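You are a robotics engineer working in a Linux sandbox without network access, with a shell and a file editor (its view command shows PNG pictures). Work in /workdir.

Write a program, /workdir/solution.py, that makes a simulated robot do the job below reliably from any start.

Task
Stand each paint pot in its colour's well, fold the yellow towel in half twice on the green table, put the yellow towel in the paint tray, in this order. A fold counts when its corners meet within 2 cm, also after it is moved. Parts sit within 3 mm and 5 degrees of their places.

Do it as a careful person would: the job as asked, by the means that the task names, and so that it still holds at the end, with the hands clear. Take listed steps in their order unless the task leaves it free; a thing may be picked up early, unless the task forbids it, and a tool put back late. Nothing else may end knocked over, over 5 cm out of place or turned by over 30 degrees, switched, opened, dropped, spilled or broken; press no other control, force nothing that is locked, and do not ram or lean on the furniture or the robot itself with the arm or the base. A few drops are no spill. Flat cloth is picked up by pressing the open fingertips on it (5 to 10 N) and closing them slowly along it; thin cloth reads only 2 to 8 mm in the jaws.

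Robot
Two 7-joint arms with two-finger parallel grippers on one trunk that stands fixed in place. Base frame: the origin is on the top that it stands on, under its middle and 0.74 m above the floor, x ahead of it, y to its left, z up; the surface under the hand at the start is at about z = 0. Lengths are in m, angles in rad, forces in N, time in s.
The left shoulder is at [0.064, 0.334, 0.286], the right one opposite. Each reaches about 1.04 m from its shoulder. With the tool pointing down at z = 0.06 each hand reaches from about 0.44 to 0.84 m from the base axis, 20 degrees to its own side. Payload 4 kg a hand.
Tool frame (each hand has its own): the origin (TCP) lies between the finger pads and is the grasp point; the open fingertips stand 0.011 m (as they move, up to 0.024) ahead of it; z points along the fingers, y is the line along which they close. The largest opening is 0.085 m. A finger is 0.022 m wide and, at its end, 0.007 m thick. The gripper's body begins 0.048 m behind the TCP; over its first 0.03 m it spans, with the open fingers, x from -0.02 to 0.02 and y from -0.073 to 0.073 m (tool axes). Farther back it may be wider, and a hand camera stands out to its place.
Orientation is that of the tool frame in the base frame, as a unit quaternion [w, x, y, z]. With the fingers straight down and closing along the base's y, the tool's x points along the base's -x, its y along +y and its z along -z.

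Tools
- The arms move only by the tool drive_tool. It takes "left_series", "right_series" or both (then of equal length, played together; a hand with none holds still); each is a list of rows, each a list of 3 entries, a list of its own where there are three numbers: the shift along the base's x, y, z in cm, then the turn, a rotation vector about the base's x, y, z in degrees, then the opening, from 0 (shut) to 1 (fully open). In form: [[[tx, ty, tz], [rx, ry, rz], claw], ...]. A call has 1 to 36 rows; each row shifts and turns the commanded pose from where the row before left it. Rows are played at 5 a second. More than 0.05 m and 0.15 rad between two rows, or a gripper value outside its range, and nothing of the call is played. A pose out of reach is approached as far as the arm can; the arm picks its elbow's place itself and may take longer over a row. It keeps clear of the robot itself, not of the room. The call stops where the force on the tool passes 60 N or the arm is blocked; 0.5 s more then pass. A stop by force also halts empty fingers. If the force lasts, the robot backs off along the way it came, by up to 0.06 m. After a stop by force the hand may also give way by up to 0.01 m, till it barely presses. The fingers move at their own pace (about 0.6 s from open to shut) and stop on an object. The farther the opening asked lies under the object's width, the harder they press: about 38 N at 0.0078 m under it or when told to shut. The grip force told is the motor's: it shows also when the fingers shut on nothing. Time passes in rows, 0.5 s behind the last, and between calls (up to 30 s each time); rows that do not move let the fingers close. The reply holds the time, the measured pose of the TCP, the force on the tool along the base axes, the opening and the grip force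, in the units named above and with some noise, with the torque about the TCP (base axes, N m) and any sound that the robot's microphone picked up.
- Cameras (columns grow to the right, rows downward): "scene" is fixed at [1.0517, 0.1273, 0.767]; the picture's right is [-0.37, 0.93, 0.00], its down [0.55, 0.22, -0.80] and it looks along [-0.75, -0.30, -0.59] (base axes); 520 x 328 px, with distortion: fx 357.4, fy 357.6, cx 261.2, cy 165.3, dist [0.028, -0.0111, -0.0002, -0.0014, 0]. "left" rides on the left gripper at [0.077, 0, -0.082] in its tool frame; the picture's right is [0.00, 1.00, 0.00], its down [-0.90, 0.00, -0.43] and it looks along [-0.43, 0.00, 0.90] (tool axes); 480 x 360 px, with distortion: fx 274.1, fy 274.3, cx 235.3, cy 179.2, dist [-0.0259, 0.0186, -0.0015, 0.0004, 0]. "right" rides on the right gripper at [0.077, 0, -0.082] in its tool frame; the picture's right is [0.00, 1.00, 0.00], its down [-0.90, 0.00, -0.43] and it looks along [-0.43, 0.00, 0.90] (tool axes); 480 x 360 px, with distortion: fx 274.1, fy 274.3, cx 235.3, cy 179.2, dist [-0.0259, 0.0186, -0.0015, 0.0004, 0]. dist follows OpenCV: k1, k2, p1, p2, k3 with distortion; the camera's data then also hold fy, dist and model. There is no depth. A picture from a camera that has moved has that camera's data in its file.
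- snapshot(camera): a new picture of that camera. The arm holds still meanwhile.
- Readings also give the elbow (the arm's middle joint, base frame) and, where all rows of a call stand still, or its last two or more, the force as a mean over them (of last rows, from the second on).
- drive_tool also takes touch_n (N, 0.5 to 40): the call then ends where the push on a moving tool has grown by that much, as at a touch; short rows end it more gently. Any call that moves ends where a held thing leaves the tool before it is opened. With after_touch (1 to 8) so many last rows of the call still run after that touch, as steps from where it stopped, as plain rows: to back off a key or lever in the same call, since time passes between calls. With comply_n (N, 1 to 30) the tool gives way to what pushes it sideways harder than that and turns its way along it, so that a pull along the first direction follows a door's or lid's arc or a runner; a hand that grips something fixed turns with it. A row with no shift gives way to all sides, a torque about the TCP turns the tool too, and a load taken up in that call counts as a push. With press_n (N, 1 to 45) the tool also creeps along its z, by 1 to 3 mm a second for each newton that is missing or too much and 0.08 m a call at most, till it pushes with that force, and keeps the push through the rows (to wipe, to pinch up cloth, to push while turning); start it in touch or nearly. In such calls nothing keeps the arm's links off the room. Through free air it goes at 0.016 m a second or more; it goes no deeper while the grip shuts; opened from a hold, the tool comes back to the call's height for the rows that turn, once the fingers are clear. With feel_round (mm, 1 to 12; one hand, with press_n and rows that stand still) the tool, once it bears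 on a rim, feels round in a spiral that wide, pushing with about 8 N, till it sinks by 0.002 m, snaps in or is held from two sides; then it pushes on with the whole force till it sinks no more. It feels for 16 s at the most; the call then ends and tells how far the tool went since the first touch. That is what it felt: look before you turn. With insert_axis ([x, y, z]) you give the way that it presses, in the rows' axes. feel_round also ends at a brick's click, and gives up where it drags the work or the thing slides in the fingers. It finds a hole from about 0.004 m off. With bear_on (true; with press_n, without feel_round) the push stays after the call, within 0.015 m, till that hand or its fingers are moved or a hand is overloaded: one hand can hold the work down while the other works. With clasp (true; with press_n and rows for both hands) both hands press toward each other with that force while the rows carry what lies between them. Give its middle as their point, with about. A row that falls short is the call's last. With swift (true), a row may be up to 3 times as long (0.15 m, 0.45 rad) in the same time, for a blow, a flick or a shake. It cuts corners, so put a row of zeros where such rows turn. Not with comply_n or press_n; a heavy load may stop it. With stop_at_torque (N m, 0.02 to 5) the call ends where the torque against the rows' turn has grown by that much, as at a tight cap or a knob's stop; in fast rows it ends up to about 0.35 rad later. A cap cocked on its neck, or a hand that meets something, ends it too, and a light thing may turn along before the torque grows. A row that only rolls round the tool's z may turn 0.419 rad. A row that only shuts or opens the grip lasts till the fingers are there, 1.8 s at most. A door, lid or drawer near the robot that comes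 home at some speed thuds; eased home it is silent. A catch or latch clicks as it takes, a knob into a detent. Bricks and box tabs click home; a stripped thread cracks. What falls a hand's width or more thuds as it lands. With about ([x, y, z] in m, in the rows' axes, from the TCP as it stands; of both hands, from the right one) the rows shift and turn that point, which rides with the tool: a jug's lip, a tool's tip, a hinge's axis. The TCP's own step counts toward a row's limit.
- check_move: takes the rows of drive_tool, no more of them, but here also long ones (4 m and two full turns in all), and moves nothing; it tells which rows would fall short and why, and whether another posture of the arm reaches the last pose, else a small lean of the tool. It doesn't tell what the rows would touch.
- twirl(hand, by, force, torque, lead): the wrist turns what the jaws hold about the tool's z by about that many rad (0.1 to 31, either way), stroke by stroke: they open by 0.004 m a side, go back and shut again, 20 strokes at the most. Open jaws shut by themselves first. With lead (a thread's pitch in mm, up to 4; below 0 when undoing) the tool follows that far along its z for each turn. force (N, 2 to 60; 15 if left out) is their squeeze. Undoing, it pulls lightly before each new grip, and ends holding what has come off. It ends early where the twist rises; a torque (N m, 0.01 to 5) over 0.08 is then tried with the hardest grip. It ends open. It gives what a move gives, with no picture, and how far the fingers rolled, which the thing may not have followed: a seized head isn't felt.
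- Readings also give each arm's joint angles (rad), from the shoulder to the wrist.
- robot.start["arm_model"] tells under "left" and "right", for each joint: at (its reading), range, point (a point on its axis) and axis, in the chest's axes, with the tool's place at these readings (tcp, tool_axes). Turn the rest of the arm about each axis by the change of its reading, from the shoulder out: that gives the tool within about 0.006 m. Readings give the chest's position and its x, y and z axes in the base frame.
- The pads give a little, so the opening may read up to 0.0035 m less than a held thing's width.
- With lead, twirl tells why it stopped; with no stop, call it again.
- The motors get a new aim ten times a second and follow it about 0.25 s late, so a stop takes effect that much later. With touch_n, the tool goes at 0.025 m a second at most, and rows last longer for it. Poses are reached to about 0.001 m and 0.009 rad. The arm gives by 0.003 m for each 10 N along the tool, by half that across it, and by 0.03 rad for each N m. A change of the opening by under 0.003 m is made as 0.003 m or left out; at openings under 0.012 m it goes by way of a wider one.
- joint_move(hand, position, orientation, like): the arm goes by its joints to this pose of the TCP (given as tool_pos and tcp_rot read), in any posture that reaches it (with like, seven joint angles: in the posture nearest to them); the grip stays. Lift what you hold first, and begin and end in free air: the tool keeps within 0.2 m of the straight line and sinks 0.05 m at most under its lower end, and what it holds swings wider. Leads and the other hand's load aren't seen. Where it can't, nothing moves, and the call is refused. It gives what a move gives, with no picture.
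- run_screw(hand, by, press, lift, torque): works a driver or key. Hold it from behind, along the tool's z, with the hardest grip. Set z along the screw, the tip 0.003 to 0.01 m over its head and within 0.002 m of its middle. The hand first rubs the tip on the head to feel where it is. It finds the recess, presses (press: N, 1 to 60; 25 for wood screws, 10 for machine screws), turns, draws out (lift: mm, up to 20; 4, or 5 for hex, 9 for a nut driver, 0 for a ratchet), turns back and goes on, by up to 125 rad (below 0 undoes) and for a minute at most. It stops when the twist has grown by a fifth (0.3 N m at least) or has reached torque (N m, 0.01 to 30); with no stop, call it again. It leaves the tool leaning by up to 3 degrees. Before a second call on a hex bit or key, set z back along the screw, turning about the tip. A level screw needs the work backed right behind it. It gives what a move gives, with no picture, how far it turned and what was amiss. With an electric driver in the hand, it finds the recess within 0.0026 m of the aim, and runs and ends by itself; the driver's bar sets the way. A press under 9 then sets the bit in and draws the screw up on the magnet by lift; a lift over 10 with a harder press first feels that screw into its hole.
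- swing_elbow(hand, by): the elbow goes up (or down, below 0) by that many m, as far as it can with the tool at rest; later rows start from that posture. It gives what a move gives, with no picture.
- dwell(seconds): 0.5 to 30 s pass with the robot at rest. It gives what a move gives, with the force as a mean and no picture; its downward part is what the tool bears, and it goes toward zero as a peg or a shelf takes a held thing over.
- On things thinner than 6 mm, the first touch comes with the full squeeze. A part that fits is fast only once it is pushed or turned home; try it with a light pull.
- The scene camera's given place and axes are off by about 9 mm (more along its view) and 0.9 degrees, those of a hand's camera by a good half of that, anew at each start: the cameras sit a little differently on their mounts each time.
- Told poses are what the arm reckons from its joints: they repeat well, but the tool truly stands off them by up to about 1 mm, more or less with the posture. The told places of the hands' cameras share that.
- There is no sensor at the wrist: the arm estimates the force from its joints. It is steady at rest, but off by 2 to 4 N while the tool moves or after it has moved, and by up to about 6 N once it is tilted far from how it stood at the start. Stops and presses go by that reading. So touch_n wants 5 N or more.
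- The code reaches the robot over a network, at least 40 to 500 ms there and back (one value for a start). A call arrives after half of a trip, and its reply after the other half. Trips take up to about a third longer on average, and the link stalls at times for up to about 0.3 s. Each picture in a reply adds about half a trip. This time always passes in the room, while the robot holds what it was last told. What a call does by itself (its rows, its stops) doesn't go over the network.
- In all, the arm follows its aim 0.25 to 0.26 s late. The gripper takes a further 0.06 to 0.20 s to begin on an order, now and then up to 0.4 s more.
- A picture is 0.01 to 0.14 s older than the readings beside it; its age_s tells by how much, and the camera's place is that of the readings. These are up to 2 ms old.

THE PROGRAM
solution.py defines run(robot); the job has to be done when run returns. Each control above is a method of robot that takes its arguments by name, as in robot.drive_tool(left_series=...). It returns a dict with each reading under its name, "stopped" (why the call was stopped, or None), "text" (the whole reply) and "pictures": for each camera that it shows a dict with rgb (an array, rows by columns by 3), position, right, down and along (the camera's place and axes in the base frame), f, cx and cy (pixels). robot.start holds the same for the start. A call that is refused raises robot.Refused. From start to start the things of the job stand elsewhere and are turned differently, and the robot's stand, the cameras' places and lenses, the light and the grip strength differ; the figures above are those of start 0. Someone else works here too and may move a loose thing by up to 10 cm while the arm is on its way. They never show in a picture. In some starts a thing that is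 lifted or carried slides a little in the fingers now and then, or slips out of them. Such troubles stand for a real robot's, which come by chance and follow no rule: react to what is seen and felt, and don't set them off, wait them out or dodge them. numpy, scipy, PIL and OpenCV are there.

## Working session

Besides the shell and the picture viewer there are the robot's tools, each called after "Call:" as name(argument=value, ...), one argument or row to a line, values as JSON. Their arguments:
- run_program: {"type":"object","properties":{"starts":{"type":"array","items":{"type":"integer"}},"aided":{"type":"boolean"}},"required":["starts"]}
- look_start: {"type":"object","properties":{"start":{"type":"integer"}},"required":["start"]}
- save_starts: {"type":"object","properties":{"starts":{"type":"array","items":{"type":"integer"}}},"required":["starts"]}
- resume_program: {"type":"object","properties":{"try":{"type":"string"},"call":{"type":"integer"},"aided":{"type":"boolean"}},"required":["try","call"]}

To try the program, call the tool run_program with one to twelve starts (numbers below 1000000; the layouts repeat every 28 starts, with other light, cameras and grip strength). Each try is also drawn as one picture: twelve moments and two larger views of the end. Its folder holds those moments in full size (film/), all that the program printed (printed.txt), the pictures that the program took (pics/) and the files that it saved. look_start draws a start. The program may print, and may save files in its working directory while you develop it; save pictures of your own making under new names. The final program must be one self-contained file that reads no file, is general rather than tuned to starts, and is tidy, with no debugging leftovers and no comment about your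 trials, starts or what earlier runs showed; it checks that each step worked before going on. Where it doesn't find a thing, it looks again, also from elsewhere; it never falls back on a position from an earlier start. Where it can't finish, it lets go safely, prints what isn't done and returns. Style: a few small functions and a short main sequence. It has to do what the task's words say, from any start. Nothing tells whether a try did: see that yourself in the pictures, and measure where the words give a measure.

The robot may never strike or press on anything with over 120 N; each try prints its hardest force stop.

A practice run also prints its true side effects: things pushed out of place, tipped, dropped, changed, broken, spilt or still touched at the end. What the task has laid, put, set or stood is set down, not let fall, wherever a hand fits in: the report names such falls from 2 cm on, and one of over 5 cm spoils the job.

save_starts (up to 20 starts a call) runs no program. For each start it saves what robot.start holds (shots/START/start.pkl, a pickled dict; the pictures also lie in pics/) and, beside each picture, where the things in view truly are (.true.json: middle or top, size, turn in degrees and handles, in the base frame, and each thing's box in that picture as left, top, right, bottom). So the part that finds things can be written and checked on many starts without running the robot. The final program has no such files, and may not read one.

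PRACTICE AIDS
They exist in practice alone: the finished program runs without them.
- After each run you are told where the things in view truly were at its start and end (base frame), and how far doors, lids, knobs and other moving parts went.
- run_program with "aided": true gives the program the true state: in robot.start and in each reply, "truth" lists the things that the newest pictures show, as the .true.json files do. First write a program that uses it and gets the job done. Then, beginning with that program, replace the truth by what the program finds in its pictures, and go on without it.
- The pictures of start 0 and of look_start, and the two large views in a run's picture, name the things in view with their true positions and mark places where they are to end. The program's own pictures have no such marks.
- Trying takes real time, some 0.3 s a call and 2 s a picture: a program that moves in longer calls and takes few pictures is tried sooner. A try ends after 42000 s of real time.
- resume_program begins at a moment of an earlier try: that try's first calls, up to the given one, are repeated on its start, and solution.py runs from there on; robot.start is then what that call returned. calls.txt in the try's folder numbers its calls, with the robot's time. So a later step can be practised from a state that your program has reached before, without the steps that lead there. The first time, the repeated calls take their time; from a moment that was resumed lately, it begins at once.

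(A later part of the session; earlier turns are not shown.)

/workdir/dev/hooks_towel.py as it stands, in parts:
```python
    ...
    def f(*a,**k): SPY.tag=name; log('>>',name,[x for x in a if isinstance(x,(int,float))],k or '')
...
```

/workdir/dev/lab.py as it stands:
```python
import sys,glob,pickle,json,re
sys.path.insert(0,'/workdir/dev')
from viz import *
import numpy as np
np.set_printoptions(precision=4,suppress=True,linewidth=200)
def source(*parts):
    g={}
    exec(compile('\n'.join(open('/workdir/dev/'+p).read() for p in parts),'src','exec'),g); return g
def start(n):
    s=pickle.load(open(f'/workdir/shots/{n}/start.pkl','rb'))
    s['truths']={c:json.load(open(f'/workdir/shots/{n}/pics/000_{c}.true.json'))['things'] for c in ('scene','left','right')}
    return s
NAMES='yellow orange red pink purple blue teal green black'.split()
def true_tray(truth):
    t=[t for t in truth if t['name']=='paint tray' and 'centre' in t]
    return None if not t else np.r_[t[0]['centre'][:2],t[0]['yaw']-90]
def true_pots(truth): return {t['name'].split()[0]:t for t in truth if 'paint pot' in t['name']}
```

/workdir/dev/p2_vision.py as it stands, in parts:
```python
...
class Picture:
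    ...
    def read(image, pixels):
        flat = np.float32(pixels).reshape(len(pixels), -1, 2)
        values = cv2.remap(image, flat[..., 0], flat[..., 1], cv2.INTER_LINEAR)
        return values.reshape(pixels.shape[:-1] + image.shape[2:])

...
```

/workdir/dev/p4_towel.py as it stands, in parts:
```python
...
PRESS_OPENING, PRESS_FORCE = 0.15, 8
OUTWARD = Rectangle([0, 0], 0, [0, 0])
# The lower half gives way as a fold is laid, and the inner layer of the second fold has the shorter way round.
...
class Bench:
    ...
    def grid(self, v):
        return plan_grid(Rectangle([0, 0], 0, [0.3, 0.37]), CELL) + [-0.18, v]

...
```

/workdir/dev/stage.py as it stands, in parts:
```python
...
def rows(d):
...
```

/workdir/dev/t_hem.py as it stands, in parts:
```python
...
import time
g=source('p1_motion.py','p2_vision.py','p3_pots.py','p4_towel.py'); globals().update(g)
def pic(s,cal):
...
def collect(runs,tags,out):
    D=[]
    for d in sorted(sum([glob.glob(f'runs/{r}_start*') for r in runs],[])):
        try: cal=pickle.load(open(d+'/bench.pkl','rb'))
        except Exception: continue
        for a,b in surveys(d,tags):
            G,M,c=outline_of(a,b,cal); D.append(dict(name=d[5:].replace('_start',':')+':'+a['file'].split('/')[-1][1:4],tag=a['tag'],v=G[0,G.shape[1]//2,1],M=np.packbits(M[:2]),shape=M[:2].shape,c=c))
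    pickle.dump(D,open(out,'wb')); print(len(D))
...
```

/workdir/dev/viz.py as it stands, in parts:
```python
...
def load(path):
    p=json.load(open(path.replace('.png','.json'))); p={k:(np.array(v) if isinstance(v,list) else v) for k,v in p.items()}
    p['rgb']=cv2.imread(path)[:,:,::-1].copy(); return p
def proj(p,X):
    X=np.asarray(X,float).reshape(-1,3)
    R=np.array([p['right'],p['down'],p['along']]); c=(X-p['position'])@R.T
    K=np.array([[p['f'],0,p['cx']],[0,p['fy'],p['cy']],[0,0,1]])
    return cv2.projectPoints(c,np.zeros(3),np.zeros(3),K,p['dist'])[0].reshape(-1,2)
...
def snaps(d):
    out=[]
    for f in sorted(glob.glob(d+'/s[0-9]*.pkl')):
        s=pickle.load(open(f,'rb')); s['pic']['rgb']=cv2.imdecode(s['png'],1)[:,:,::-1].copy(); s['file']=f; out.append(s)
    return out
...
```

```bash
cd /workdir; cat dev/viz.py; cat > dev/shots.py <<'E'
import sys,glob,pickle; sys.path.insert(0,'/workdir/dev')
import numpy as np,cv2
def img(f,size=(480,360)):
    d=pickle.load(open(f,'rb')); im=cv2.imdecode(d['png'],1)
    if d['camera']=='scene' and CROP:
        t=[t for t in d['truth'] if t['name']=='yellow towel'][0]['box']; cx,cy=int((t[0]+t[2])/2),int((t[1]+t[3])/2)
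        im=cv2.getRectSubPix(im,(200,150),(cx,cy))
    im=cv2.resize(im,size,interpolation=cv2.INTER_CUBIC); cv2.putText(im,f.split('/')[1][4:]+' '+f.split('/')[2][:-4]+' '+d['tag'],(4,14),0,0.5,(0,0,255),1); return im
CROP=True
def sheet(files,out,n=3,size=(480,360)):
    ims=[img(f,size) for f in files]
    while len(ims)%n: ims.append(ims[0]*0)
    cv2.imwrite('/workdir/viz/'+out+'.png',np.vstack([np.hstack(ims[i:i+n]) for i in range(0,len(ims),n)]))
if __name__=='__main__':
    fs=[]
    for a in sys.argv[2:]:
        run,st,ns=a.split(':')
        fs+=[glob.glob('runs/%s_start%s/s%03d_*.pkl'%(run,st,int(n)))[0] for n in ns.split(',')]
    sheet(fs,sys.argv[1])
E
grep -n 'snap.*\(release\|ahead\)' runs/019_start60/log.txt | head -8;  python3 dev/shots.py rel1 019:93:296,297,298,300,301,302
```

```text
import numpy as np, cv2, json, pickle
def load(path):
    p=json.load(open(path.replace('.png','.json'))); p={k:(np.array(v) if isinstance(v,list) else v) for k,v in p.items()}
    p['rgb']=cv2.imread(path)[:,:,::-1].copy(); return p
def proj(p,X):
    X=np.asarray(X,float).reshape(-1,3)
    R=np.array([p['right'],p['down'],p['along']]); c=(X-p['position'])@R.T
    K=np.array([[p['f'],0,p['cx']],[0,p['fy'],p['cy']],[0,0,1]])
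    return cv2.projectPoints(c,np.zeros(3),np.zeros(3),K,p['dist'])[0].reshape(-1,2)
def ray(p,uv):
    K=np.array([[p['f'],0,p['cx']],[0,p['fy'],p['cy']],[0,0,1]])
    n=cv2.undistortPoints(np.array(uv,float).reshape(-1,1,2),K,p['dist']).reshape(-1,2)
    return np.c_[n,np.ones(len(n))]@np.array([p['right'],p['down'],p['along']])
def tri(obs):
    A=np.zeros((3,3));b=np.zeros(3)
    for p,uv in obs:
        d=ray(p,uv)[0];d/=np.linalg.norm(d);M=np.eye(3)-np.outer(d,d);A+=M;b+=M@p['position']
    return np.linalg.solve(A,b)
def grid(ims,n):
    h=max(i.shape[0] for i in ims);w=max(i.shape[1] for i in ims)
    ims=[cv2.copyMakeBorder(i,0,h-i.shape[0],0,w-i.shape[1],0) for i in ims]
    while len(ims)%n: ims.append(np.zeros_like(ims[0]))
    return np.vstack([np.hstack(ims[i:i+n]) for i in range(0,len(ims),n)])
import glob,re
def snaps(d):
    out=[]
    for f in sorted(glob.glob(d+'/s[0-9]*.pkl')):
        s=pickle.load(open(f,'rb')); s['pic']['rgb']=cv2.imdecode(s['png'],1)[:,:,::-1].copy(); s['file']=f; out.append(s)
    return out
def towel(s):
    t=[t for t in (s['truth'] or []) if t['name']=='yellow towel']
    return t[0] if t else None
def marked(s,zoom=None,size=(384,288),mark=True):
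    im=s['pic']['rgb'][:,:,::-1].copy(); t=towel(s)
    o=np.zeros(2);k=1.0
    if zoom and t is not None:
        c=proj(s['pic'],t['centre'])[0]; d=np.linalg.norm(np.array(t['centre'])-s['pic']['position']); w=zoom*s['pic']['f']/d
        k=size[0]/w; o=c-np.array(size)/2/k
    else: k=size[0]/im.shape[1]
    im=cv2.warpAffine(im,np.array([[k,0,-o[0]*k],[0,k,-o[1]*k]]),size,flags=cv2.INTER_CUBIC)
    if t is not None and mark:
        for i,uv in enumerate(proj(s['pic'],t['own_corners'])):
            if np.abs(uv).max()<5000: cv2.putText(im,str(i),tuple(np.int32((uv-o)*k+[-4,4])),0,0.45,(0,0,255),1)
    cv2.putText(im,re.search(r'start(\d+)',s['file']).group(1)+' '+s['file'].split('/')[-1][1:4]+' '+s['tag'],(3,14),0,0.5,(255,255,255),1)
    return im
def ortho(pic,c,half=0.25,res=0.001,z=0.0):
    """top view, robot at the bottom (up=+x, left=+y)"""
    n=int(2*half/res); g=(np.arange(n)-n/2+0.5)*res
    X=np.stack([c[0]-g[:,None]+0*g[None],c[1]-g[None]+0*g[:,None],np.full((n,n),z)],-1)
    uv=proj(pic,X).reshape(n,n,2).astype(np.float32)
    return cv2.remap(pic['rgb'][:,:,::-1],uv[...,0],uv[...,1],cv2.INTER_CUBIC)
def omark(s,half=0.25,res=0.0013,c=None):
    t=towel(s); c=np.array(t['centre'][:2] if c is None else c); im=ortho(s['pic'],c,half,res).copy(); n=im.shape[0]
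    for i,q in enumerate(t['own_corners']):
        p=(int(n/2-(q[1]-c[1])/res),int(n/2-(q[0]-c[0])/res)); cv2.circle(im,p,2,(0,0,255),-1); cv2.putText(im,str(i),(p[0]+3,p[1]-3),0,0.45,(0,0,255),1)
    cv2.putText(im,re.search(r'start(\d+)',s['file']).group(1)+' '+s['file'].split('/')[-1][1:4]+' '+s['tag'],(3,14),0,0.5,(255,255,255),1)
    return im
def pair_ortho(a,b,c=None,half=0.27,res=0.0017):
    """stitched top view of a two-camera survey"""
    mid=(np.array(a['reading']['left_tool_pos'])+np.array(a['reading']['right_tool_pos']))/2
    c=np.array([0.33,mid[1]]) if c is None else c
    A,B=ortho(a['pic'],c,half,res),ortho(b['pic'],c,half,res); n=A.shape[0]
    im=np.hstack([A[:,:n//2],B[:,n//2:]]).copy(); t=towel(b) or towel(a)
    if t:
        for i,q in enumerate(t['own_corners']):
            p=(int(n/2-(q[1]-c[1])/res),int(n/2-(q[0]-c[0])/res)); cv2.circle(im,p,2,(0,0,255),-1); cv2.putText(im,str(i),(p[0]+3,p[1]-3),0,0.45,(0,0,255),1)
    cv2.putText(im,re.search(r'start(\d+)',a['file']).group(1)+' '+a['file'].split('/')[-1][1:4]+' '+a['tag'],(3,14),0,0.5,(255,255,255),1)
    return im
def surveys(d,tags):
    S=snaps(d); return [(a,b) for a,b in zip(S,S[1:]) if a['tag']==b['tag'] and a['tag'] in tags and a['camera']=='left' and b['camera']=='right']
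577:[275] snap left ahead
578:[276] snap right ahead
581:[277] snap scene ahead
586:[279] snap left release
587:[280] snap right release
588:[281] snap scene release
596:[285] snap left ahead
597:[286] snap right aheadTraceback (most recent call last):
  File "/workdir/dev/shots.py", line 19, in <module>
    sheet(fs,sys.argv[1])
    ~~~~~^^^^^^^^^^^^^^^^
  File "/workdir/dev/shots.py", line 11, in sheet
    ims=[img(f,size) for f in files]
         ~~~^^^^^^^^
  File "/workdir/dev/shots.py", line 6, in img
    t=[t for t in d['truth'] if t['name']=='yellow towel'][0]['box']; cx,cy=int((t[0]+t[2])/2),int((t[1]+t[3])/2)
      ~~~~~~~~~~~~~~~~~~~~~~~~~~~~~~~~~~~~~~~~~~~~~~~~~~~~~~~^^^^^^^
KeyError: 'box'
```

View /workdir/viz/rel1.png

```text
The path /workdir/viz/rel1.png does not exist. Please provide a valid path.
```

```bash
cd /workdir; python3 - <<'E'
import re
s=open('dev/shots.py').read()
s=s.replace("""t=[t for t in d['truth'] if t['name']=='yellow towel'][0]['box']; cx,cy=int((t[0]+t[2])/2),int((t[1]+t[3])/2)""","""from viz import proj
        t=[t for t in d['truth'] if t['name']=='yellow towel'][0]; cx,cy=map(int,proj(d['pic'],t['centre'])[0])""")
open('dev/shots.py','w').write(s)
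E
python3 dev/shots.py rel1 019:93:296,297,298,300,301,302 019:60:279,280,281
```

```text
(no output)
```

View /workdir/viz/rel1.png

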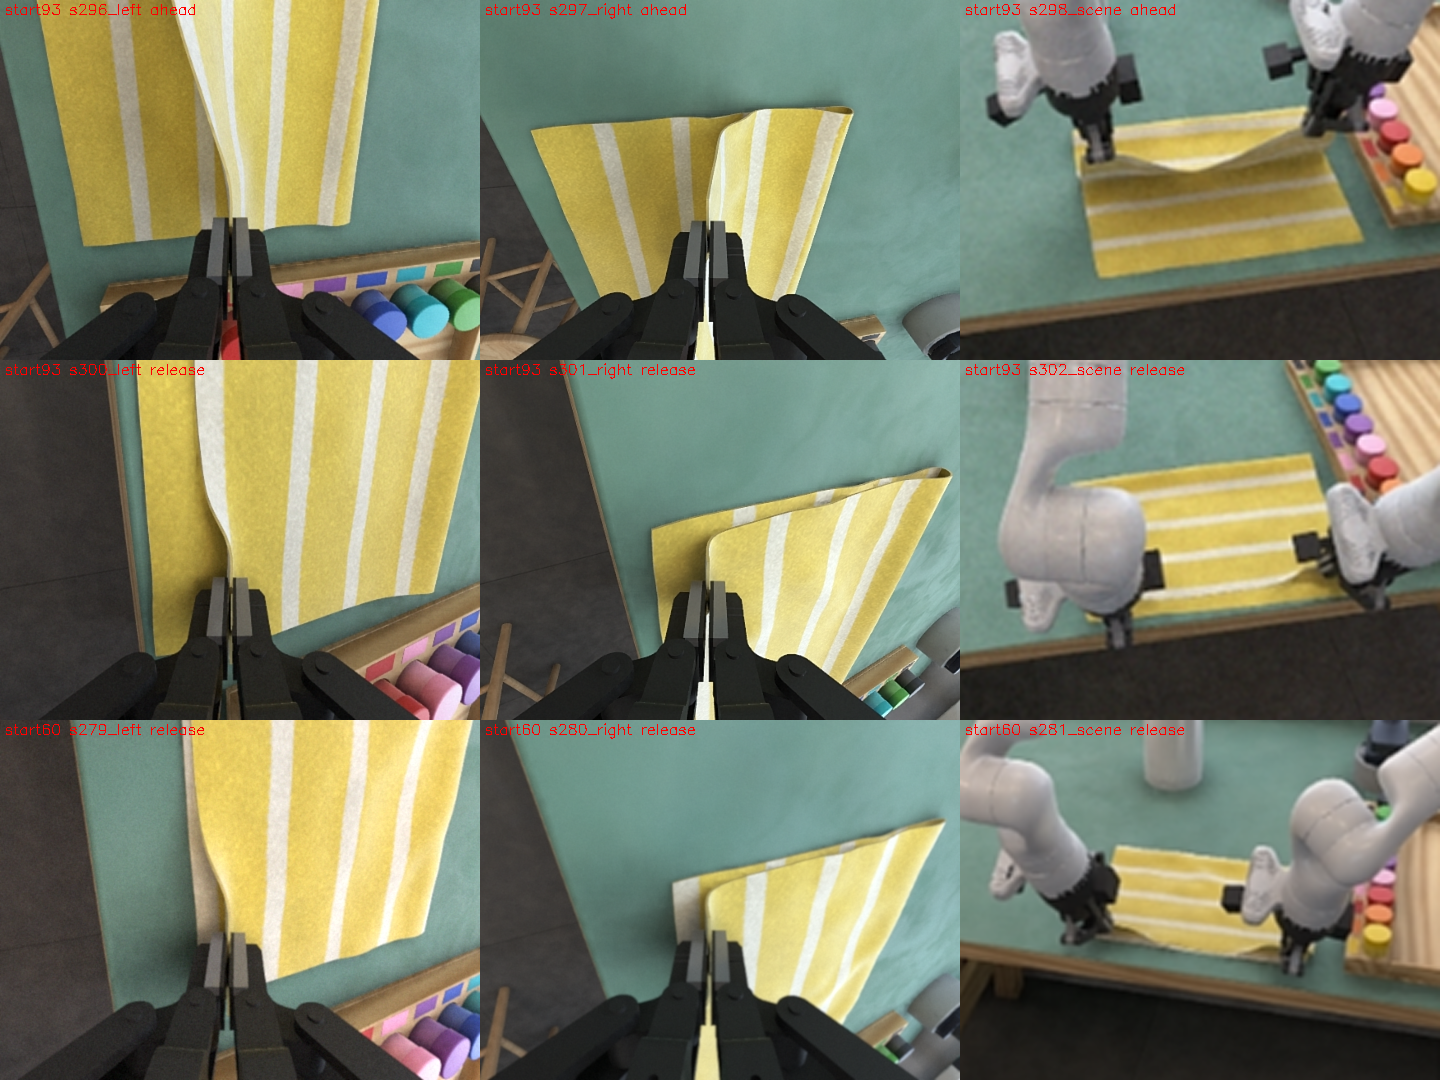

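```bash
cd /workdir; cat > dev/stage2.py <<'E'
import sys,glob,numpy as np
sys.path.insert(0,'dev')
from stage import rows,f
spread=lambda c:np.linalg.norm(c[:,None]-c[None],axis=-1).max()
for d in sorted(sum([glob.glob('runs/%s_start*'%r) for r in sys.argv[1:]],[])):
    o=rows(d); k=[x[0] for x in o]
    if '3' not in k: continue
    i2=len(k)-1-k[::-1].index('2'); i3=len(k)-1-k[::-1].index('3')
    rel1=[x for x in o[:i2] if x[0]=='T' and x[1]=='release'][-1][2]; up1=set(np.argsort(-rel1[:,2])[:2])
    a=[x for x in o[i2:i3] if x[0]=='T' and x[1]=='ahead'][-1][2]; up2=set(np.argsort(-a[:,2])[:2])
    # bottom to top
    order=[(set(range(4))-up1-up2).pop(),(up1-up2).pop(),(up1&up2).pop(),(up2-up1).pop()]
    c2=[x for x in o[:i3] if x[0]=='T'][-1][2][order]
    s=[i for i in range(i3,len(o)) if o[i][0]=='S']
    if not s: continue
    c3=[x for x in o[:s[-1]] if x[0]=='T'][-1][2][order]; c4=[x for x in o if x[0]=='T'][-1][2][order]
    rot=lambda c:np.c_[-c[:,1],c[:,0],c[:,2]]
    c3,c4=rot(c3),rot(c4)
    print(d[9:],'| across',f(c2[1:,0]-c2[0,0]),'>',f(c4[1:,0]-c4[0,0]),'| along',f(c2[1:,1]-c2[0,1]),'>',f(c3[1:,1]-c3[0,1]),'>',f(c4[1:,1]-c4[0,1]),'| z',f(c4[:,2]),'| spread',f([spread(c2),spread(c4)]),'lo moved',f(c2[0,:2]-a[order[0],:2]))
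E
python3 dev/stage2.py 019 018
```

```text
start30 | across   -4   -1    1 >   -5   -1    2 | along   -4   -6   -1 >   -2   -3    2 >  -10  -10   -5 | z    6    8   10   11 | spread    8   11 lo moved  -12    2
start38 | across  -10    8    8 >   -9    9   10 | along   -9    2    2 >   -9    4    4 >   -8    6    7 | z    6    7    7    8 | spread   21   24 lo moved  -11    6
start41 | across   -2   -1    6 >   -3   -3    4 | along   -1   -1    2 >   -1   -1    3 >   -5   -5    0 | z    6    7    8   11 | spread    9    9 lo moved  -13    6
start46 | across    1   -2    3 >   -2   -2    5 | along   -2   -4   -1 >   -1   -2    1 >   -2    3    6 | z    7    8   12   11 | spread    7   11 lo moved   -8    2
start49 | across    3   -4   11 >    0   -5    9 | along    2   -5   -1 >    1   -6   -1 >   -1   -3   -1 | z    6    8    8   12 | spread   16   15 lo moved  -20    6
start57 | across   -6   -5   -4 >   -8   -2    1 | along  -16   -1    2 >  -16    0    3 >  -13    3    8 | z    6    8    8    8 | spread   18   23 lo moved  -15    2
start60 | across   -8   -6   -2 >   -8   -3    2 | along   -3    3    5 >   -3    3    5 >   -1   11   13 | z    6    7    6    9 | spread   11   17 lo moved  -14    0
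start63 | across    4    1    9 >    0   -1    8 | along    4    6    9 >    5    6    9 >    2    5    7 | z    6    7    9   11 | spread   13   12 lo moved  -17    1
start68 | across   -5   -3   -1 >   -2    0    5 | along   -2    1    3 >   -3    2    3 >   -1    1    2 | z    6    7    8   11 | spread    8    9 lo moved  -14    2
start72 | across   -4   -6   -3 >   -4   -5    2 | along   -1    0   -5 >   -1    0   -3 >    0    1    0 | z    6    8    9   11 | spread    8    7 lo moved  -15    3
start73 | across   -8   -6   -4 >   -5   -4    0 | along   -1   -4   -5 >   -2   -4   -4 >    1   -3   -1 | z    6    8    9   13 | spread    8    7 lo moved  -19    4
start76 | across   -1    0    4 >   -4   -1    3 | along   -1    3    5 >    0    3    6 >   -1    1    2 | z    7    8    9   13 | spread    8    9 lo moved  -18    0
start78 | across   -4    0    4 >   -4    0    5 | along   -4   -3    1 >   -4   -2    3 >   -7   -3    1 | z    6    7    9   11 | spread   11   13 lo moved  -14    3
start79 | across   -3   -3   -2 >   -3   -1    2 | along    0    2    2 >    1    3    4 >    0    3    3 | z    6    8    8   12 | spread    6    7 lo moved  -15    0
start81 | across   -1   -2    3 >    0    0    8 | along    1    2    5 >    0    2    5 >    1    4    6 | z    6    8    9   11 | spread    8   11 lo moved  -14    3
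start82 | across   -3   -1    0 >   -4   -1    3 | along   -4   -1   -3 >   -4   -1   -2 >   -2    1    1 | z    7    8    9   13 | spread    5    9 lo moved  -17    3
start93 | across   -7   -6   -6 >   -5   -4    1 | along  -26  -17   -8 >  -19  -10   -1 >  -25  -16   -4 | z    6   10   12   14 | spread   27   26 lo moved   -9    7
```

```bash
cd /workdir; cat > dev/t_loop.py <<'E'
import sys,glob,pickle; sys.path.insert(0,'dev')
from lab import *
G=source('p1_motion.py','p2_vision.py','p3_pots.py','p4_towel.py')
ims=[]
for d in sorted(glob.glob('runs/019_start*')):
    S=snaps(d); b=pickle.load(open(d+'/bench.pkl','rb')); edge=G['Rectangle'](b['edge'][:2],b['edge'][2],[0,0])
    # the last first-fold look and release
    rel=[i for i,s in enumerate(S) if s['tag']=='release' and s['camera']=='right'][-3]
    ah=[i for i in range(rel) if S[i]['tag']=='ahead' and S[i]['camera']=='right'][-1]
    im=S[ah]['pic']['rgb'][:,:,::-1].copy(); cv2.putText(im,d[9:]+' %d'%int(S[ah]['file'].split('/')[-1][1:4]),(4,14),0,0.5,(0,0,255),1); ims.append(im[:300])
cv2.imwrite('viz/loops.png',grid(ims,4))
E
python3 dev/t_loop.py
```

```text
(no output)
```

View /workdir/viz/loops.png

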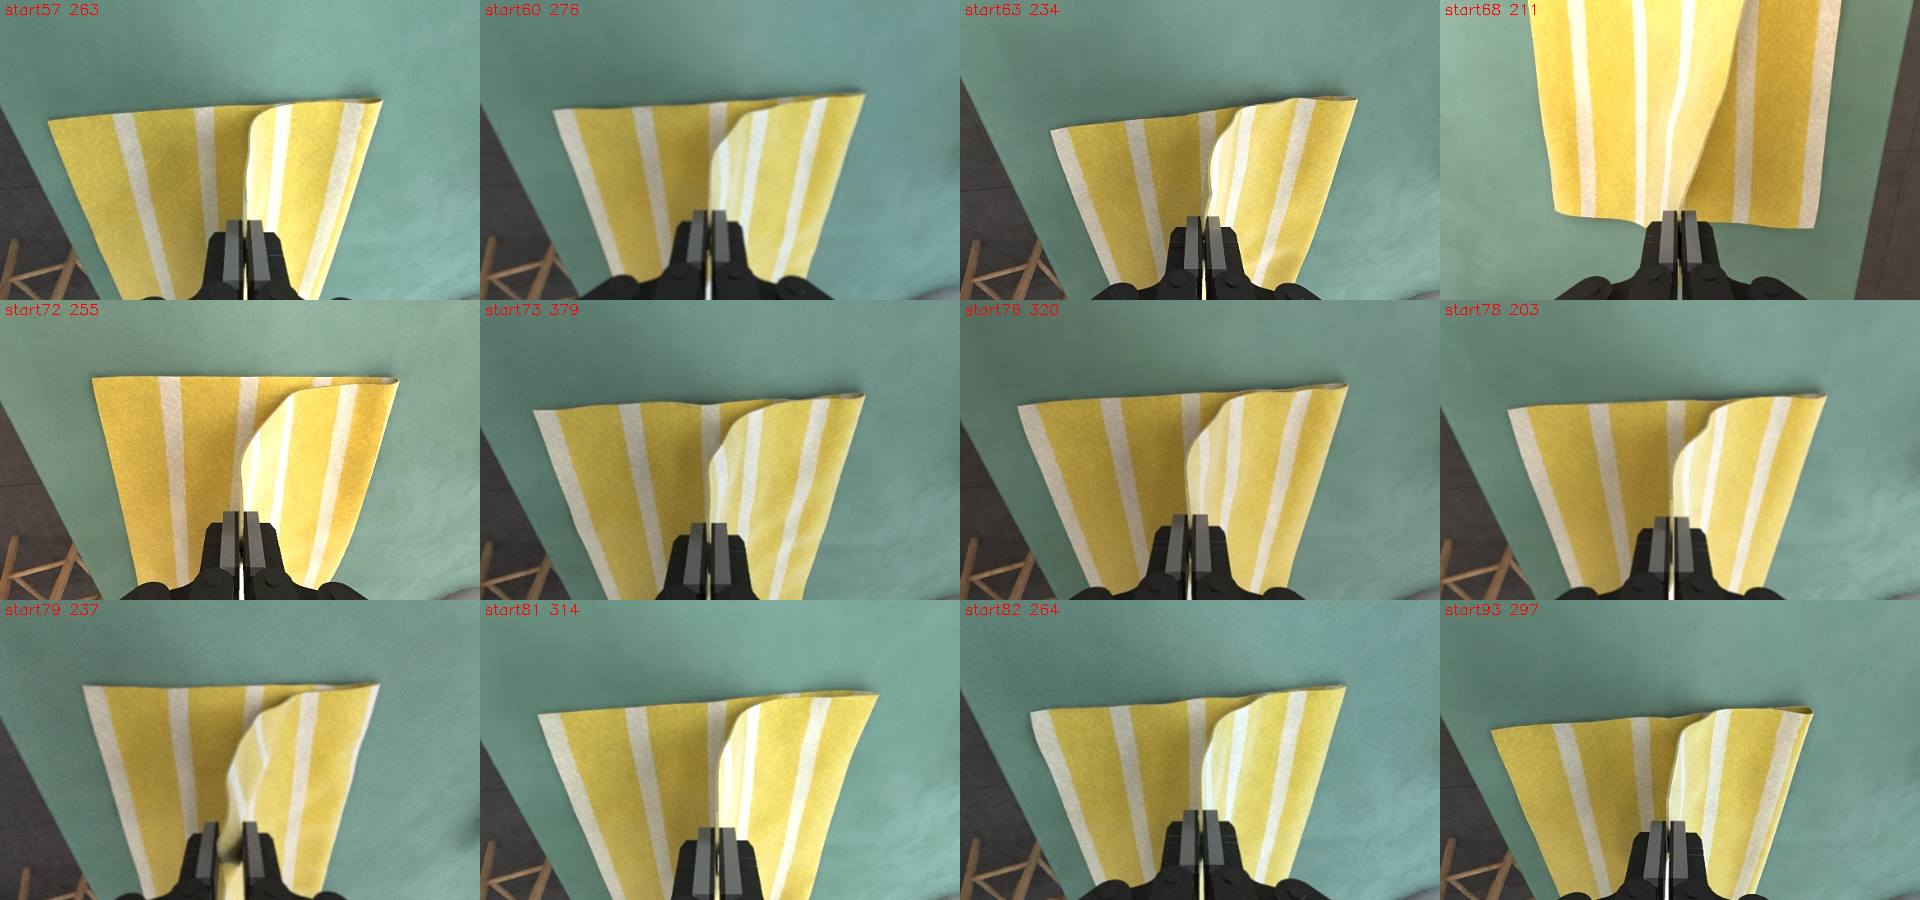

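```bash
cd /workdir; sed -n 1,110p dev/p2_vision.py; cat dev/t_hem.py | head -40
```

```text
# ---------------------------------------------------------------- pictures

# A colour is [log red/green, log green/blue, log brightness], balanced so that the table has TABLE_COLOUR.
TABLE_COLOUR, WOOD_COLOUR = np.array([-0.31, 0.10, 0.0]), np.array([0.11, 0.30, 0.6])
CLOTH_YELLOW, CLOTH_WHITE = np.array([0.08, 0.72, 0.4]), np.array([0.0, 0.03, 0.5])
UP = np.array([0.0, 0.0, 1.0])


def raised(xy, z):
    xy = np.asarray(xy, float)
    return np.concatenate([xy, np.broadcast_to(z, xy.shape[:-1])[..., None]], -1)


def colour_gap(a, b):
    return np.sqrt((a - b) ** 2 @ np.float32([1, 1, 0.09]))


def is_green(colours):
    return distance(colours[..., :2], TABLE_COLOUR[:2]) < 0.13


def is_yellow(colours):
    return (colours[..., 0] > -0.11) & (colours[..., 1] > 0.4)


def largest_patch(mask):
    labels, _ = ndimage.label(mask)
    return ndimage.binary_fill_holes(labels == 1 + np.argmax(np.bincount(labels.ravel(), minlength=2)[1:]))


def crossing(eye_a, a, eye_b, b):
    """By how much two lines of sight miss each other, and the point between them."""
    rays = unit(np.array([a - eye_a, b - eye_b]))
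    lengths = np.linalg.lstsq(np.c_[rays[0], -rays[1]], eye_b - eye_a, rcond=1e-2)[0]
    ends = np.array([eye_a, eye_b]) + lengths[:, None] * rays
    return distance(*ends), ends.mean(0)


class Picture:
    """A picture with its camera; mount corrects the camera's told place (m) and axes (rad), in its own axes."""

    def __init__(self, data, mount=np.zeros(6), hidden=(), balance=(0, 0, 5)):
        self.data, self.rgb = data, data["rgb"].astype(np.float32)
        self.focal, self.centre = np.array([data["f"], data["fy"]]), np.array([data["cx"], data["cy"]])
        self.remount(mount)
        light = np.log(cv2.GaussianBlur(self.rgb, (0, 0), 0.6) + 8)
        colours = np.stack([light[..., 0] - light[..., 1], light[..., 1] - light[..., 2], light.max(-1)], -1)
        green = (colours[..., 0] < -0.15) & (colours[..., 1] - colours[..., 0] > 0.2) & (colours[..., 2] > 3.9)
        self.balance = np.median(colours[green], 0) - TABLE_COLOUR if green.mean() > 0.05 else np.array(balance)
        self.colours = (colours - self.balance).astype(np.float32)
        self.clear = np.ones(self.rgb.shape[:2], np.float32)
        self.hide(hidden)

    def remount(self, mount):
        told = np.array([self.data[name] for name in ("right", "down", "along")], float)
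        self.axes = Rotation.from_rotvec(mount[3:]).as_matrix() @ told
        self.position = self.data["position"] + mount[:3] @ told
        return self

    def hide(self, bodies):
        """Leaves out what lies behind these convex bodies, each given by its corner points."""
        for points in bodies:
            self.clear[self.shadow(points)] = 0

    def shadow(self, points):
        """The pixels that a convex body covers."""
        mask = np.zeros(self.clear.shape, np.uint8)
        points = points[(points - self.position) @ self.axes[2] > 0.01]
        if len(points) > 2:
            cv2.fillConvexPoly(mask, cv2.convexHull(np.int32(self.pixels(points) * 8)), 1, shift=3)
        return mask > 0

    def pixels(self, points):
        local = (points - self.position) @ self.axes.T
        flat = local[..., :2] / np.maximum(local[..., 2:], 1e-3)
        spread = np.minimum(np.sum(flat ** 2, -1, keepdims=True), 1.6)
        k1, k2, p1, p2, _ = self.data["dist"]
        flat = flat * (1 + k1 * spread + k2 * spread ** 2 + 2 * flat @ [[p2], [p1]]) + spread * [p2, p1]
        return np.clip(flat * self.focal + self.centre, -1e4, 1e4)

    def on_level(self, pixels, z):
        """Where the rays through these pixels meet the height z."""
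        lens = np.array([[self.focal[0], 0, self.centre[0]], [0, self.focal[1], self.centre[1]], [0, 0, 1]])
        flat = cv2.undistortPoints(np.reshape(pixels, (-1, 1, 2)).astype(float), lens, np.array(self.data["dist"]))
        rays = raised(flat.reshape(np.shape(pixels)), 1.0) @ self.axes
        return self.position[:2] + rays[..., :2] * (self.position[2] - z) / np.maximum(-rays[..., 2:], 1e-3)

    @staticmethod
    def read(image, pixels):
        flat = np.float32(pixels).reshape(len(pixels), -1, 2)
        values = cv2.remap(image, flat[..., 0], flat[..., 1], cv2.INTER_LINEAR)
        return values.reshape(pixels.shape[:-1] + image.shape[2:])

    def look_at(self, points):
        """The colours at these points, and whether they are in view."""
        pixels = self.pixels(points)
        return self.read(self.colours, pixels), self.read(self.clear, pixels) > 0.99

    def edge_marks(self, points, tangents, reach):
        """The nearest strong edge across each point's tangent: its pixel, its normal, and if it is in view."""
        pixels = self.pixels(points)
        normals = left_of(unit(self.pixels(points + 1e-3 * tangents) - pixels))
        steps = np.arange(-reach - 1.5, reach + 1.6, 0.5)
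        across = pixels[:, None] + steps[:, None] * normals[:, None]
        profile = self.read(self.rgb, across)
        slopes = profile[:, 4:] - profile[:, :-4]
        strength = np.linalg.norm(slopes - 0.6 * slopes.mean(-1, keepdims=True), axis=-1)
        nearness = np.exp(-0.5 * (steps[3:-3] / reach) ** 2)
from lab import *
import time
g=source('p1_motion.py','p2_vision.py','p3_pots.py','p4_towel.py'); globals().update(g)
def pic(s,cal):
    class A(Arms):
        def __init__(a): a.reading=s['reading']; a.opening={k:min(1,a.gap(k)/FULL_GAP) for k in HANDS}; a.things={}
    e=Eyes(A()); return Picture(s['pic'],cal['mounts'].get(s['camera']),e.robot_parts(s['camera']))
def outline_of(a,b,cal):
    tray=Rectangle(cal['tray'][:2],cal['tray'][2],TRAY_HALF); edge=Rectangle(cal['edge'][:2],cal['edge'][2],[0,0])
    v=edge.local((np.array(a['reading']['left_tool_pos'])+a['reading']['right_tool_pos'])/2)[1]; G=Bench.grid(None,v); out=[]
    for s in (a,b):
        p=pic(s,cal); p.hide([np.vstack([raised(tray.corners(),z) for z in(0,.052)])]); out.append(towel_in(p,raised(edge.world(G),.002)))
    l,r=out; M=np.where(l[2]&((G[...,1]>v)|~r[2]),l,r)
    t=towel(b) or towel(a); c=np.array(t['own_corners']) if t else np.zeros((4,3))
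    return G,M,np.c_[edge.local(c),c[:,2]]
def collect(runs,tags,out):
    D=[]
    for d in sorted(sum([glob.glob(f'runs/{r}_start*') for r in runs],[])):
        try: cal=pickle.load(open(d+'/bench.pkl','rb'))
        except Exception: continue
        for a,b in surveys(d,tags):
            G,M,c=outline_of(a,b,cal); D.append(dict(name=d[5:].replace('_start',':')+':'+a['file'].split('/')[-1][1:4],tag=a['tag'],v=G[0,G.shape[1]//2,1],M=np.packbits(M[:2]),shape=M[:2].shape,c=c))
    pickle.dump(D,open(out,'wb')); print(len(D))
def outl(e):
    M=np.unpackbits(e['M'])[:np.prod(e['shape'])].reshape(e['shape']).astype(bool); return Outline(Bench.grid(None,e['v']),*M),M
if __name__=='__main__': collect(['017','018'],('pull_apart','draw_over_edge','bring_to_edge'),'/tmp/outl.pkl')
```

```bash
cd /workdir; sed -n 110,330p dev/p2_vision.py
```

```text
        nearness = np.exp(-0.5 * (steps[3:-3] / reach) ** 2)
        best = np.argmax(strength[:, 1:-1] * nearness, 1) + 1
        before, peak, after = (strength[np.arange(len(best)), best + k] for k in (-1, 0, 1))
        offset = steps[best + 2] + np.clip(0.25 * (before - after) / np.minimum(before + after - 2 * peak, -1e-3),
                                           -0.5, 0.5)
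        offset[peak < 5] = np.nan
        return pixels + offset[:, None] * normals, normals, self.read(self.clear, across).min(1) > 0.99


def fit_edges(model, guess, spread, reaches):
    """Fits the numbers of a model to the edges in pictures; also gives the share of edges met, and their count.

    model(numbers) lists a picture, edge points, their tangents and which of them face the camera, for each view."""
    numbers, guess = np.array(guess, float), np.array(guess, float)
    for reach in reaches:
        marks = []
        for picture, points, tangents, facing in model(numbers):
            pixels, normals, in_view = picture.edge_marks(points, tangents, reach)
            marks.append((pixels, normals, in_view & facing))

        def misses(values):
            return np.concatenate([np.sum((view[0].pixels(view[1][used]) - pixels[used]) * normals[used], -1)
                                   for view, (pixels, normals, used) in zip(model(values), marks)])

        def costs(scaled):
            missed = np.nan_to_num(misses(guess + scaled * spread)) / (0.2 * reach)
            return np.r_[np.sign(missed) * np.sqrt(np.log1p(missed ** 2)), scaled]

        numbers = guess + spread * least_squares(costs, (numbers - guess) / spread, method="lm", max_nfev=150).x
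    missed = np.abs(misses(numbers))
    return numbers, np.sum(missed < 1.0) / max(len(missed), 1), len(missed)


def plan_grid(area, step):
    """Points of a rectangle in its own axes."""
    counts = np.round(area.half / step).astype(int)
    return np.mgrid[-counts[0]:counts[0] + 1, -counts[1]:counts[1] + 1].transpose(1, 2, 0) * step


def best_match(picture, evidence, template, size, z, around, yaws, step):
    """The rectangle of the given half size, near the middle of around, where evidence fits a template best."""
    shape = Rectangle([0, 0], 0, np.add(size, 0.03))
    pattern, found = np.float32(template(plan_grid(shape, step))), []
    for yaw in yaws:
        area = Rectangle(around.middle, yaw, shape.half + around.half)
        grid = plan_grid(area, step)
        colours, seen = picture.look_at(raised(area.world(grid), z))
        scores = cv2.matchTemplate(np.float32(evidence(colours) * seen[..., None]), pattern, cv2.TM_CCORR)
        corner = np.unravel_index(np.argmax(scores), scores.shape)
        middle = grid[tuple(np.add(corner, np.array(pattern.shape[:2]) // 2))]
        found.append((scores.max() / np.abs(pattern).sum(), Rectangle(area.world(middle), wrap(yaw), size)))
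    return max(found, key=lambda match: match[0])


# ---------------------------------------------------------------- table, tray and pots

TABLE_HALF, TRAY_HALF, TRAY_TOP, TRAY_FLOOR = (0.34, 0.59), (0.175, 0.136), 0.026, 0.005
WELLS = np.array([[0.038 * (k - 4), -0.101] for k in range(9)])
LABELS, LABEL_HALF, WELL_RADIUS = WELLS * [1, 0] + [0, -0.1275], np.array([0.01395, 0.0064]), 0.0164
POT_HEIGHT, LID_HEIGHT, LID_RADIUS, BODY_RADIUS, CHAMFER = 0.047, 0.0105, 0.0167, 0.0159, 0.0025


def find_table(picture):
    """The table, its x pointing from the robot's stand to its front edge."""
    def green(colours):
        return np.where(is_green(colours), 1.0, -0.5)[..., None]

    def template(grid):
        return np.where(Rectangle([0, 0], 0, TABLE_HALF).depth(grid) > 0, 1.0, -1.0)[..., None]

    _, rough = best_match(picture, green, template, TABLE_HALF, 0, Rectangle([0.2, 0], 0, [0.5, 0.5]),
                          range(-90, 90, 5), 0.015)
    return best_match(picture, green, template, TABLE_HALF, 0, Rectangle(rough.middle, 0, [0.04, 0.04]),
                      rough.yaw + np.arange(-4, 4.1, 0.5), 0.005)


def find_tray(picture, around, yaws, step, seated):
    """The tray: wood with a row of dark wells, green all round it and nowhere in it; pots may hide the seated wells."""
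    def wood_and_green(colours):
        tint = np.exp(-(distance(colours[..., :2], WOOD_COLOUR[:2]) / 0.22) ** 2)
        wood = np.clip(2 * tint, 0, 1) * np.clip((colours[..., 2] - 0.05) / 0.2, 0, 1)
        return np.stack([2 * wood - 1, 2.0 * is_green(colours) - 1], -1)

    def template(grid):
        depth = Rectangle([0, 0], 0, TRAY_HALF).depth(grid)
        in_well = distance(grid[..., None, :], WELLS).min(-1) < WELL_RADIUS
        hidden = distance(grid[..., None, :], WELLS[list(seated)]).min(-1, initial=1) < 0.025
        return np.stack([np.select([hidden, in_well, depth > 0.05, depth > 0], [0, -3.0, 0.2, 0.7], -0.5),
                         np.select([hidden, depth > 0.05, depth > 0], [0, -0.2, -0.7], 0.7)], -1)

    return best_match(picture, wood_and_green, template, TRAY_HALF, TRAY_TOP, around, yaws, step)


def sides_of(half, count):
    """Points along the four sides of a rectangle about the origin, and their outward normals."""
    normals = np.repeat(direction(np.arange(0, 360, 90)), count, 0)
    return (normals + left_of(normals) * np.tile(np.linspace(-0.7, 0.7, count), 4)[:, None]) * half, normals


def tray_edges(picture, place, seated=()):
    """Outline, labels and empty wells of a tray that stands at [x, y, yaw], and the lids of the pots in it."""
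    tray, ring = Rectangle(place[:2], place[2], TRAY_HALF), direction(np.arange(0, 360, 15))
    label, label_normals = sides_of(LABEL_HALF, 3)
    shapes = [(*sides_of(tray.half, 16), TRAY_TOP)] + [(middle + label, label_normals, TRAY_TOP) for middle in LABELS]
    shapes += [(well + LID_RADIUS * ring[3::6], ring[3::6], TRAY_FLOOR + POT_HEIGHT) if number in seated
               else (well + WELL_RADIUS * ring, ring, TRAY_TOP) for number, well in enumerate(WELLS)]
    points = np.vstack([raised(tray.world(xy), z) for xy, _, z in shapes])
    normals = raised(np.vstack([normals for _, normals, _ in shapes]) @ tray.axes, 0)
    sight = picture.position - points
    facing = (np.sum(sight * normals, -1) < 0) | (np.arange(len(points)) >= len(shapes[0][0]))
    for rise in (0.009, 0.018, 0.026):
        passing = tray.local(points + sight * rise / sight[:, 2:])
        facing &= (distance(passing[:, None], WELLS[list(seated)]).min(1, initial=1) > 0.02) | (points[:, 2] > TRAY_TOP)
    return picture, points, np.cross(UP, normals), facing


class Pot:
    """A pot's middle and its axis, which points from the foot to the lid."""

    def __init__(self, middle, axis=UP):
        self.middle, self.axis = np.array(middle, float), unit(np.array(axis, float))
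        self.across = unit(np.cross(self.axis, [0.6, 0.48, 0.64]))

    def ring(self, count):
        turns = direction(np.arange(count) * 360 / count)
        return turns @ [self.across, np.cross(self.axis, self.across)]

    def rim(self, height, radius, outward):
        return self.middle + (height - POT_HEIGHT / 2) * self.axis + radius * outward

    def hull(self, margin=0.0):
        return np.vstack([self.rim(height, radius + margin, self.ring(16)) for height, radius in (
            (-margin, BODY_RADIUS), (POT_HEIGHT - LID_HEIGHT, LID_RADIUS), (POT_HEIGHT + margin, LID_RADIUS))])

    def balls(self):
        return balls_along(self.rim(0.012, 0, 0), self.rim(0.035, 0, 0), 2, 0.02)

    def edges(self, picture, hidden_below=-1.0, steepest=2.5):
        """The rims of lid and foot, and the two sides of lid and body as the camera sees them."""
        ring, eye = self.ring(36), picture.position - self.middle
        above, level = eye @ self.axis, np.cross(np.cross(self.axis, eye), self.axis)
        side_on, lean = abs(above) < steepest * np.linalg.norm(level), BODY_RADIUS / max(np.linalg.norm(level), 0.02)
        near_side = (ring @ eye > LID_RADIUS) & side_on
        grazed = [lean * unit(level) + way * np.sqrt(1 - lean ** 2) * np.cross(self.axis, unit(level)) for way in (1, -1)]
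        sides = [self.rim(height, BODY_RADIUS if height < 0.035 else LID_RADIUS, outward)
                 for outward in grazed for height in (*np.linspace(0.005, 0.029, 7), 0.04, 0.042, 0.044)]
        points = np.vstack([self.rim(POT_HEIGHT, LID_RADIUS, ring), self.rim(POT_HEIGHT - LID_HEIGHT, LID_RADIUS, ring),
                            self.rim(CHAMFER, BODY_RADIUS, ring), sides])
        facing = np.r_[near_side | (above > POT_HEIGHT / 2), near_side, near_side | (above < -POT_HEIGHT / 2),
                       np.full(len(sides), side_on)]
        tangents = np.vstack([np.cross(self.axis, ring)] * 3 + [np.tile(self.axis, (len(sides), 1))])
        return picture, points, tangents, facing & (points[:, 2] > hidden_below)


def upright(xy):
    return Pot(raised(xy, POT_HEIGHT / 2))


def pot_masks(picture, palette):
    """For each pot the pixels of its colour: all of them, and those that wood or towel explain less well."""
    shades = [palette, palette * [0.6, 0.6, 1], palette * [0.62, 0.62, 1] - [0.03, 0, 0.5], palette - [0, 0, 0.6]]

    def gaps_to(colours):
        return np.array([colour_gap(picture.colours, np.float32(colour)) for colour in colours])

    gaps = np.min([gaps_to(shade) for shade in shades], 0)
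    ground = gaps_to([TABLE_COLOUR, TABLE_COLOUR - [0, 0, 0.6], CLOTH_WHITE]).min(0)
    loose = (gaps == gaps.min(0)) & (gaps < np.minimum(ground, 0.4)) & (picture.clear > 0)
    strict = loose & (gaps < gaps_to([WOOD_COLOUR, WOOD_COLOUR - [0, 0, 0.5], CLOTH_YELLOW]).min(0) - 0.03)
    return np.stack([loose, strict], 1)


def overlap(picture, masks, pot):
    """How well a pot's outline covers the pixels of its colour round about, from 0 to 1."""
    outline, nearby = picture.shadow(pot.hull()), picture.shadow(pot.hull(0.012))
    in_view = outline & (picture.clear > 0)
    return max(np.sum(mask & outline) / max(np.sum(in_view | (mask & nearby)), 0.7 * outline.sum(), 1)
               for mask in masks)


def colour_patches(picture, masks, table):
    """Middles of the patches in the masks that lie on the table and are about as large as a pot."""
    patches = []
    for mask in masks:
        solid = cv2.morphologyEx(cv2.morphologyEx(np.uint8(mask), cv2.MORPH_CLOSE, None), cv2.MORPH_OPEN, None)
        _, _, stats, centres = cv2.connectedComponentsWithStats(solid)
        middles = raised(picture.on_level(centres, POT_HEIGHT / 2), POT_HEIGHT / 2)
        sizes = stats[:, cv2.CC_STAT_AREA] * (distance(middles, picture.position) / picture.focal[0]) ** 2
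        patches += [middle for middle in middles[(sizes > 0.0005) & (sizes < 0.004) & (table.depth(middles) > 0)]
                    if all(distance(middle, known) > 0.006 for known in patches)]
    return patches


def fit_pot(views, make, guess, spread, play=0.008, hidden_below=-1.0):
    """Fits make(numbers), a pot, to pictures with their masks; gives a score from 0 to 1 and the pot."""
    scale = views[0][0].focal[0] / distance(make(np.array(guess)).middle, views[0][0].position)
    numbers, share, count = fit_edges(lambda values: [make(values).edges(view[0], hidden_below) for view in views],
                                      guess, np.array(spread), np.maximum(np.array([play, 0.003, 0.001]) * scale, 2))
    return share * (count > 15) * np.mean([overlap(*view, make(numbers)) for view in views]), make(numbers)


def best_of(matches):
    return max([(0.0, None), *matches], key=lambda match: match[0])


def standing_pot(picture, masks, table):
    return best_of(fit_pot([(picture, masks)], upright, middle[:2], [0.01] * 2)
                   for middle in colour_patches(picture, masks, table))


def fallen_pot(views, middle):
    """The pot near middle, in whichever way it lies, that two views show."""
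    def turned_from(axis):
        start = Pot(middle, axis)
        return lambda numbers: Pot(middle + numbers[:3], axis + numbers[3:] @ start.ring(4)[:2])

    return best_of(fit_pot(views, turned_from(axis), np.zeros(5), [0.008] * 3 + [0.3] * 2)
                   for axis in [UP, -UP, *raised(direction(np.arange(0, 360, 30)), 0)])
```

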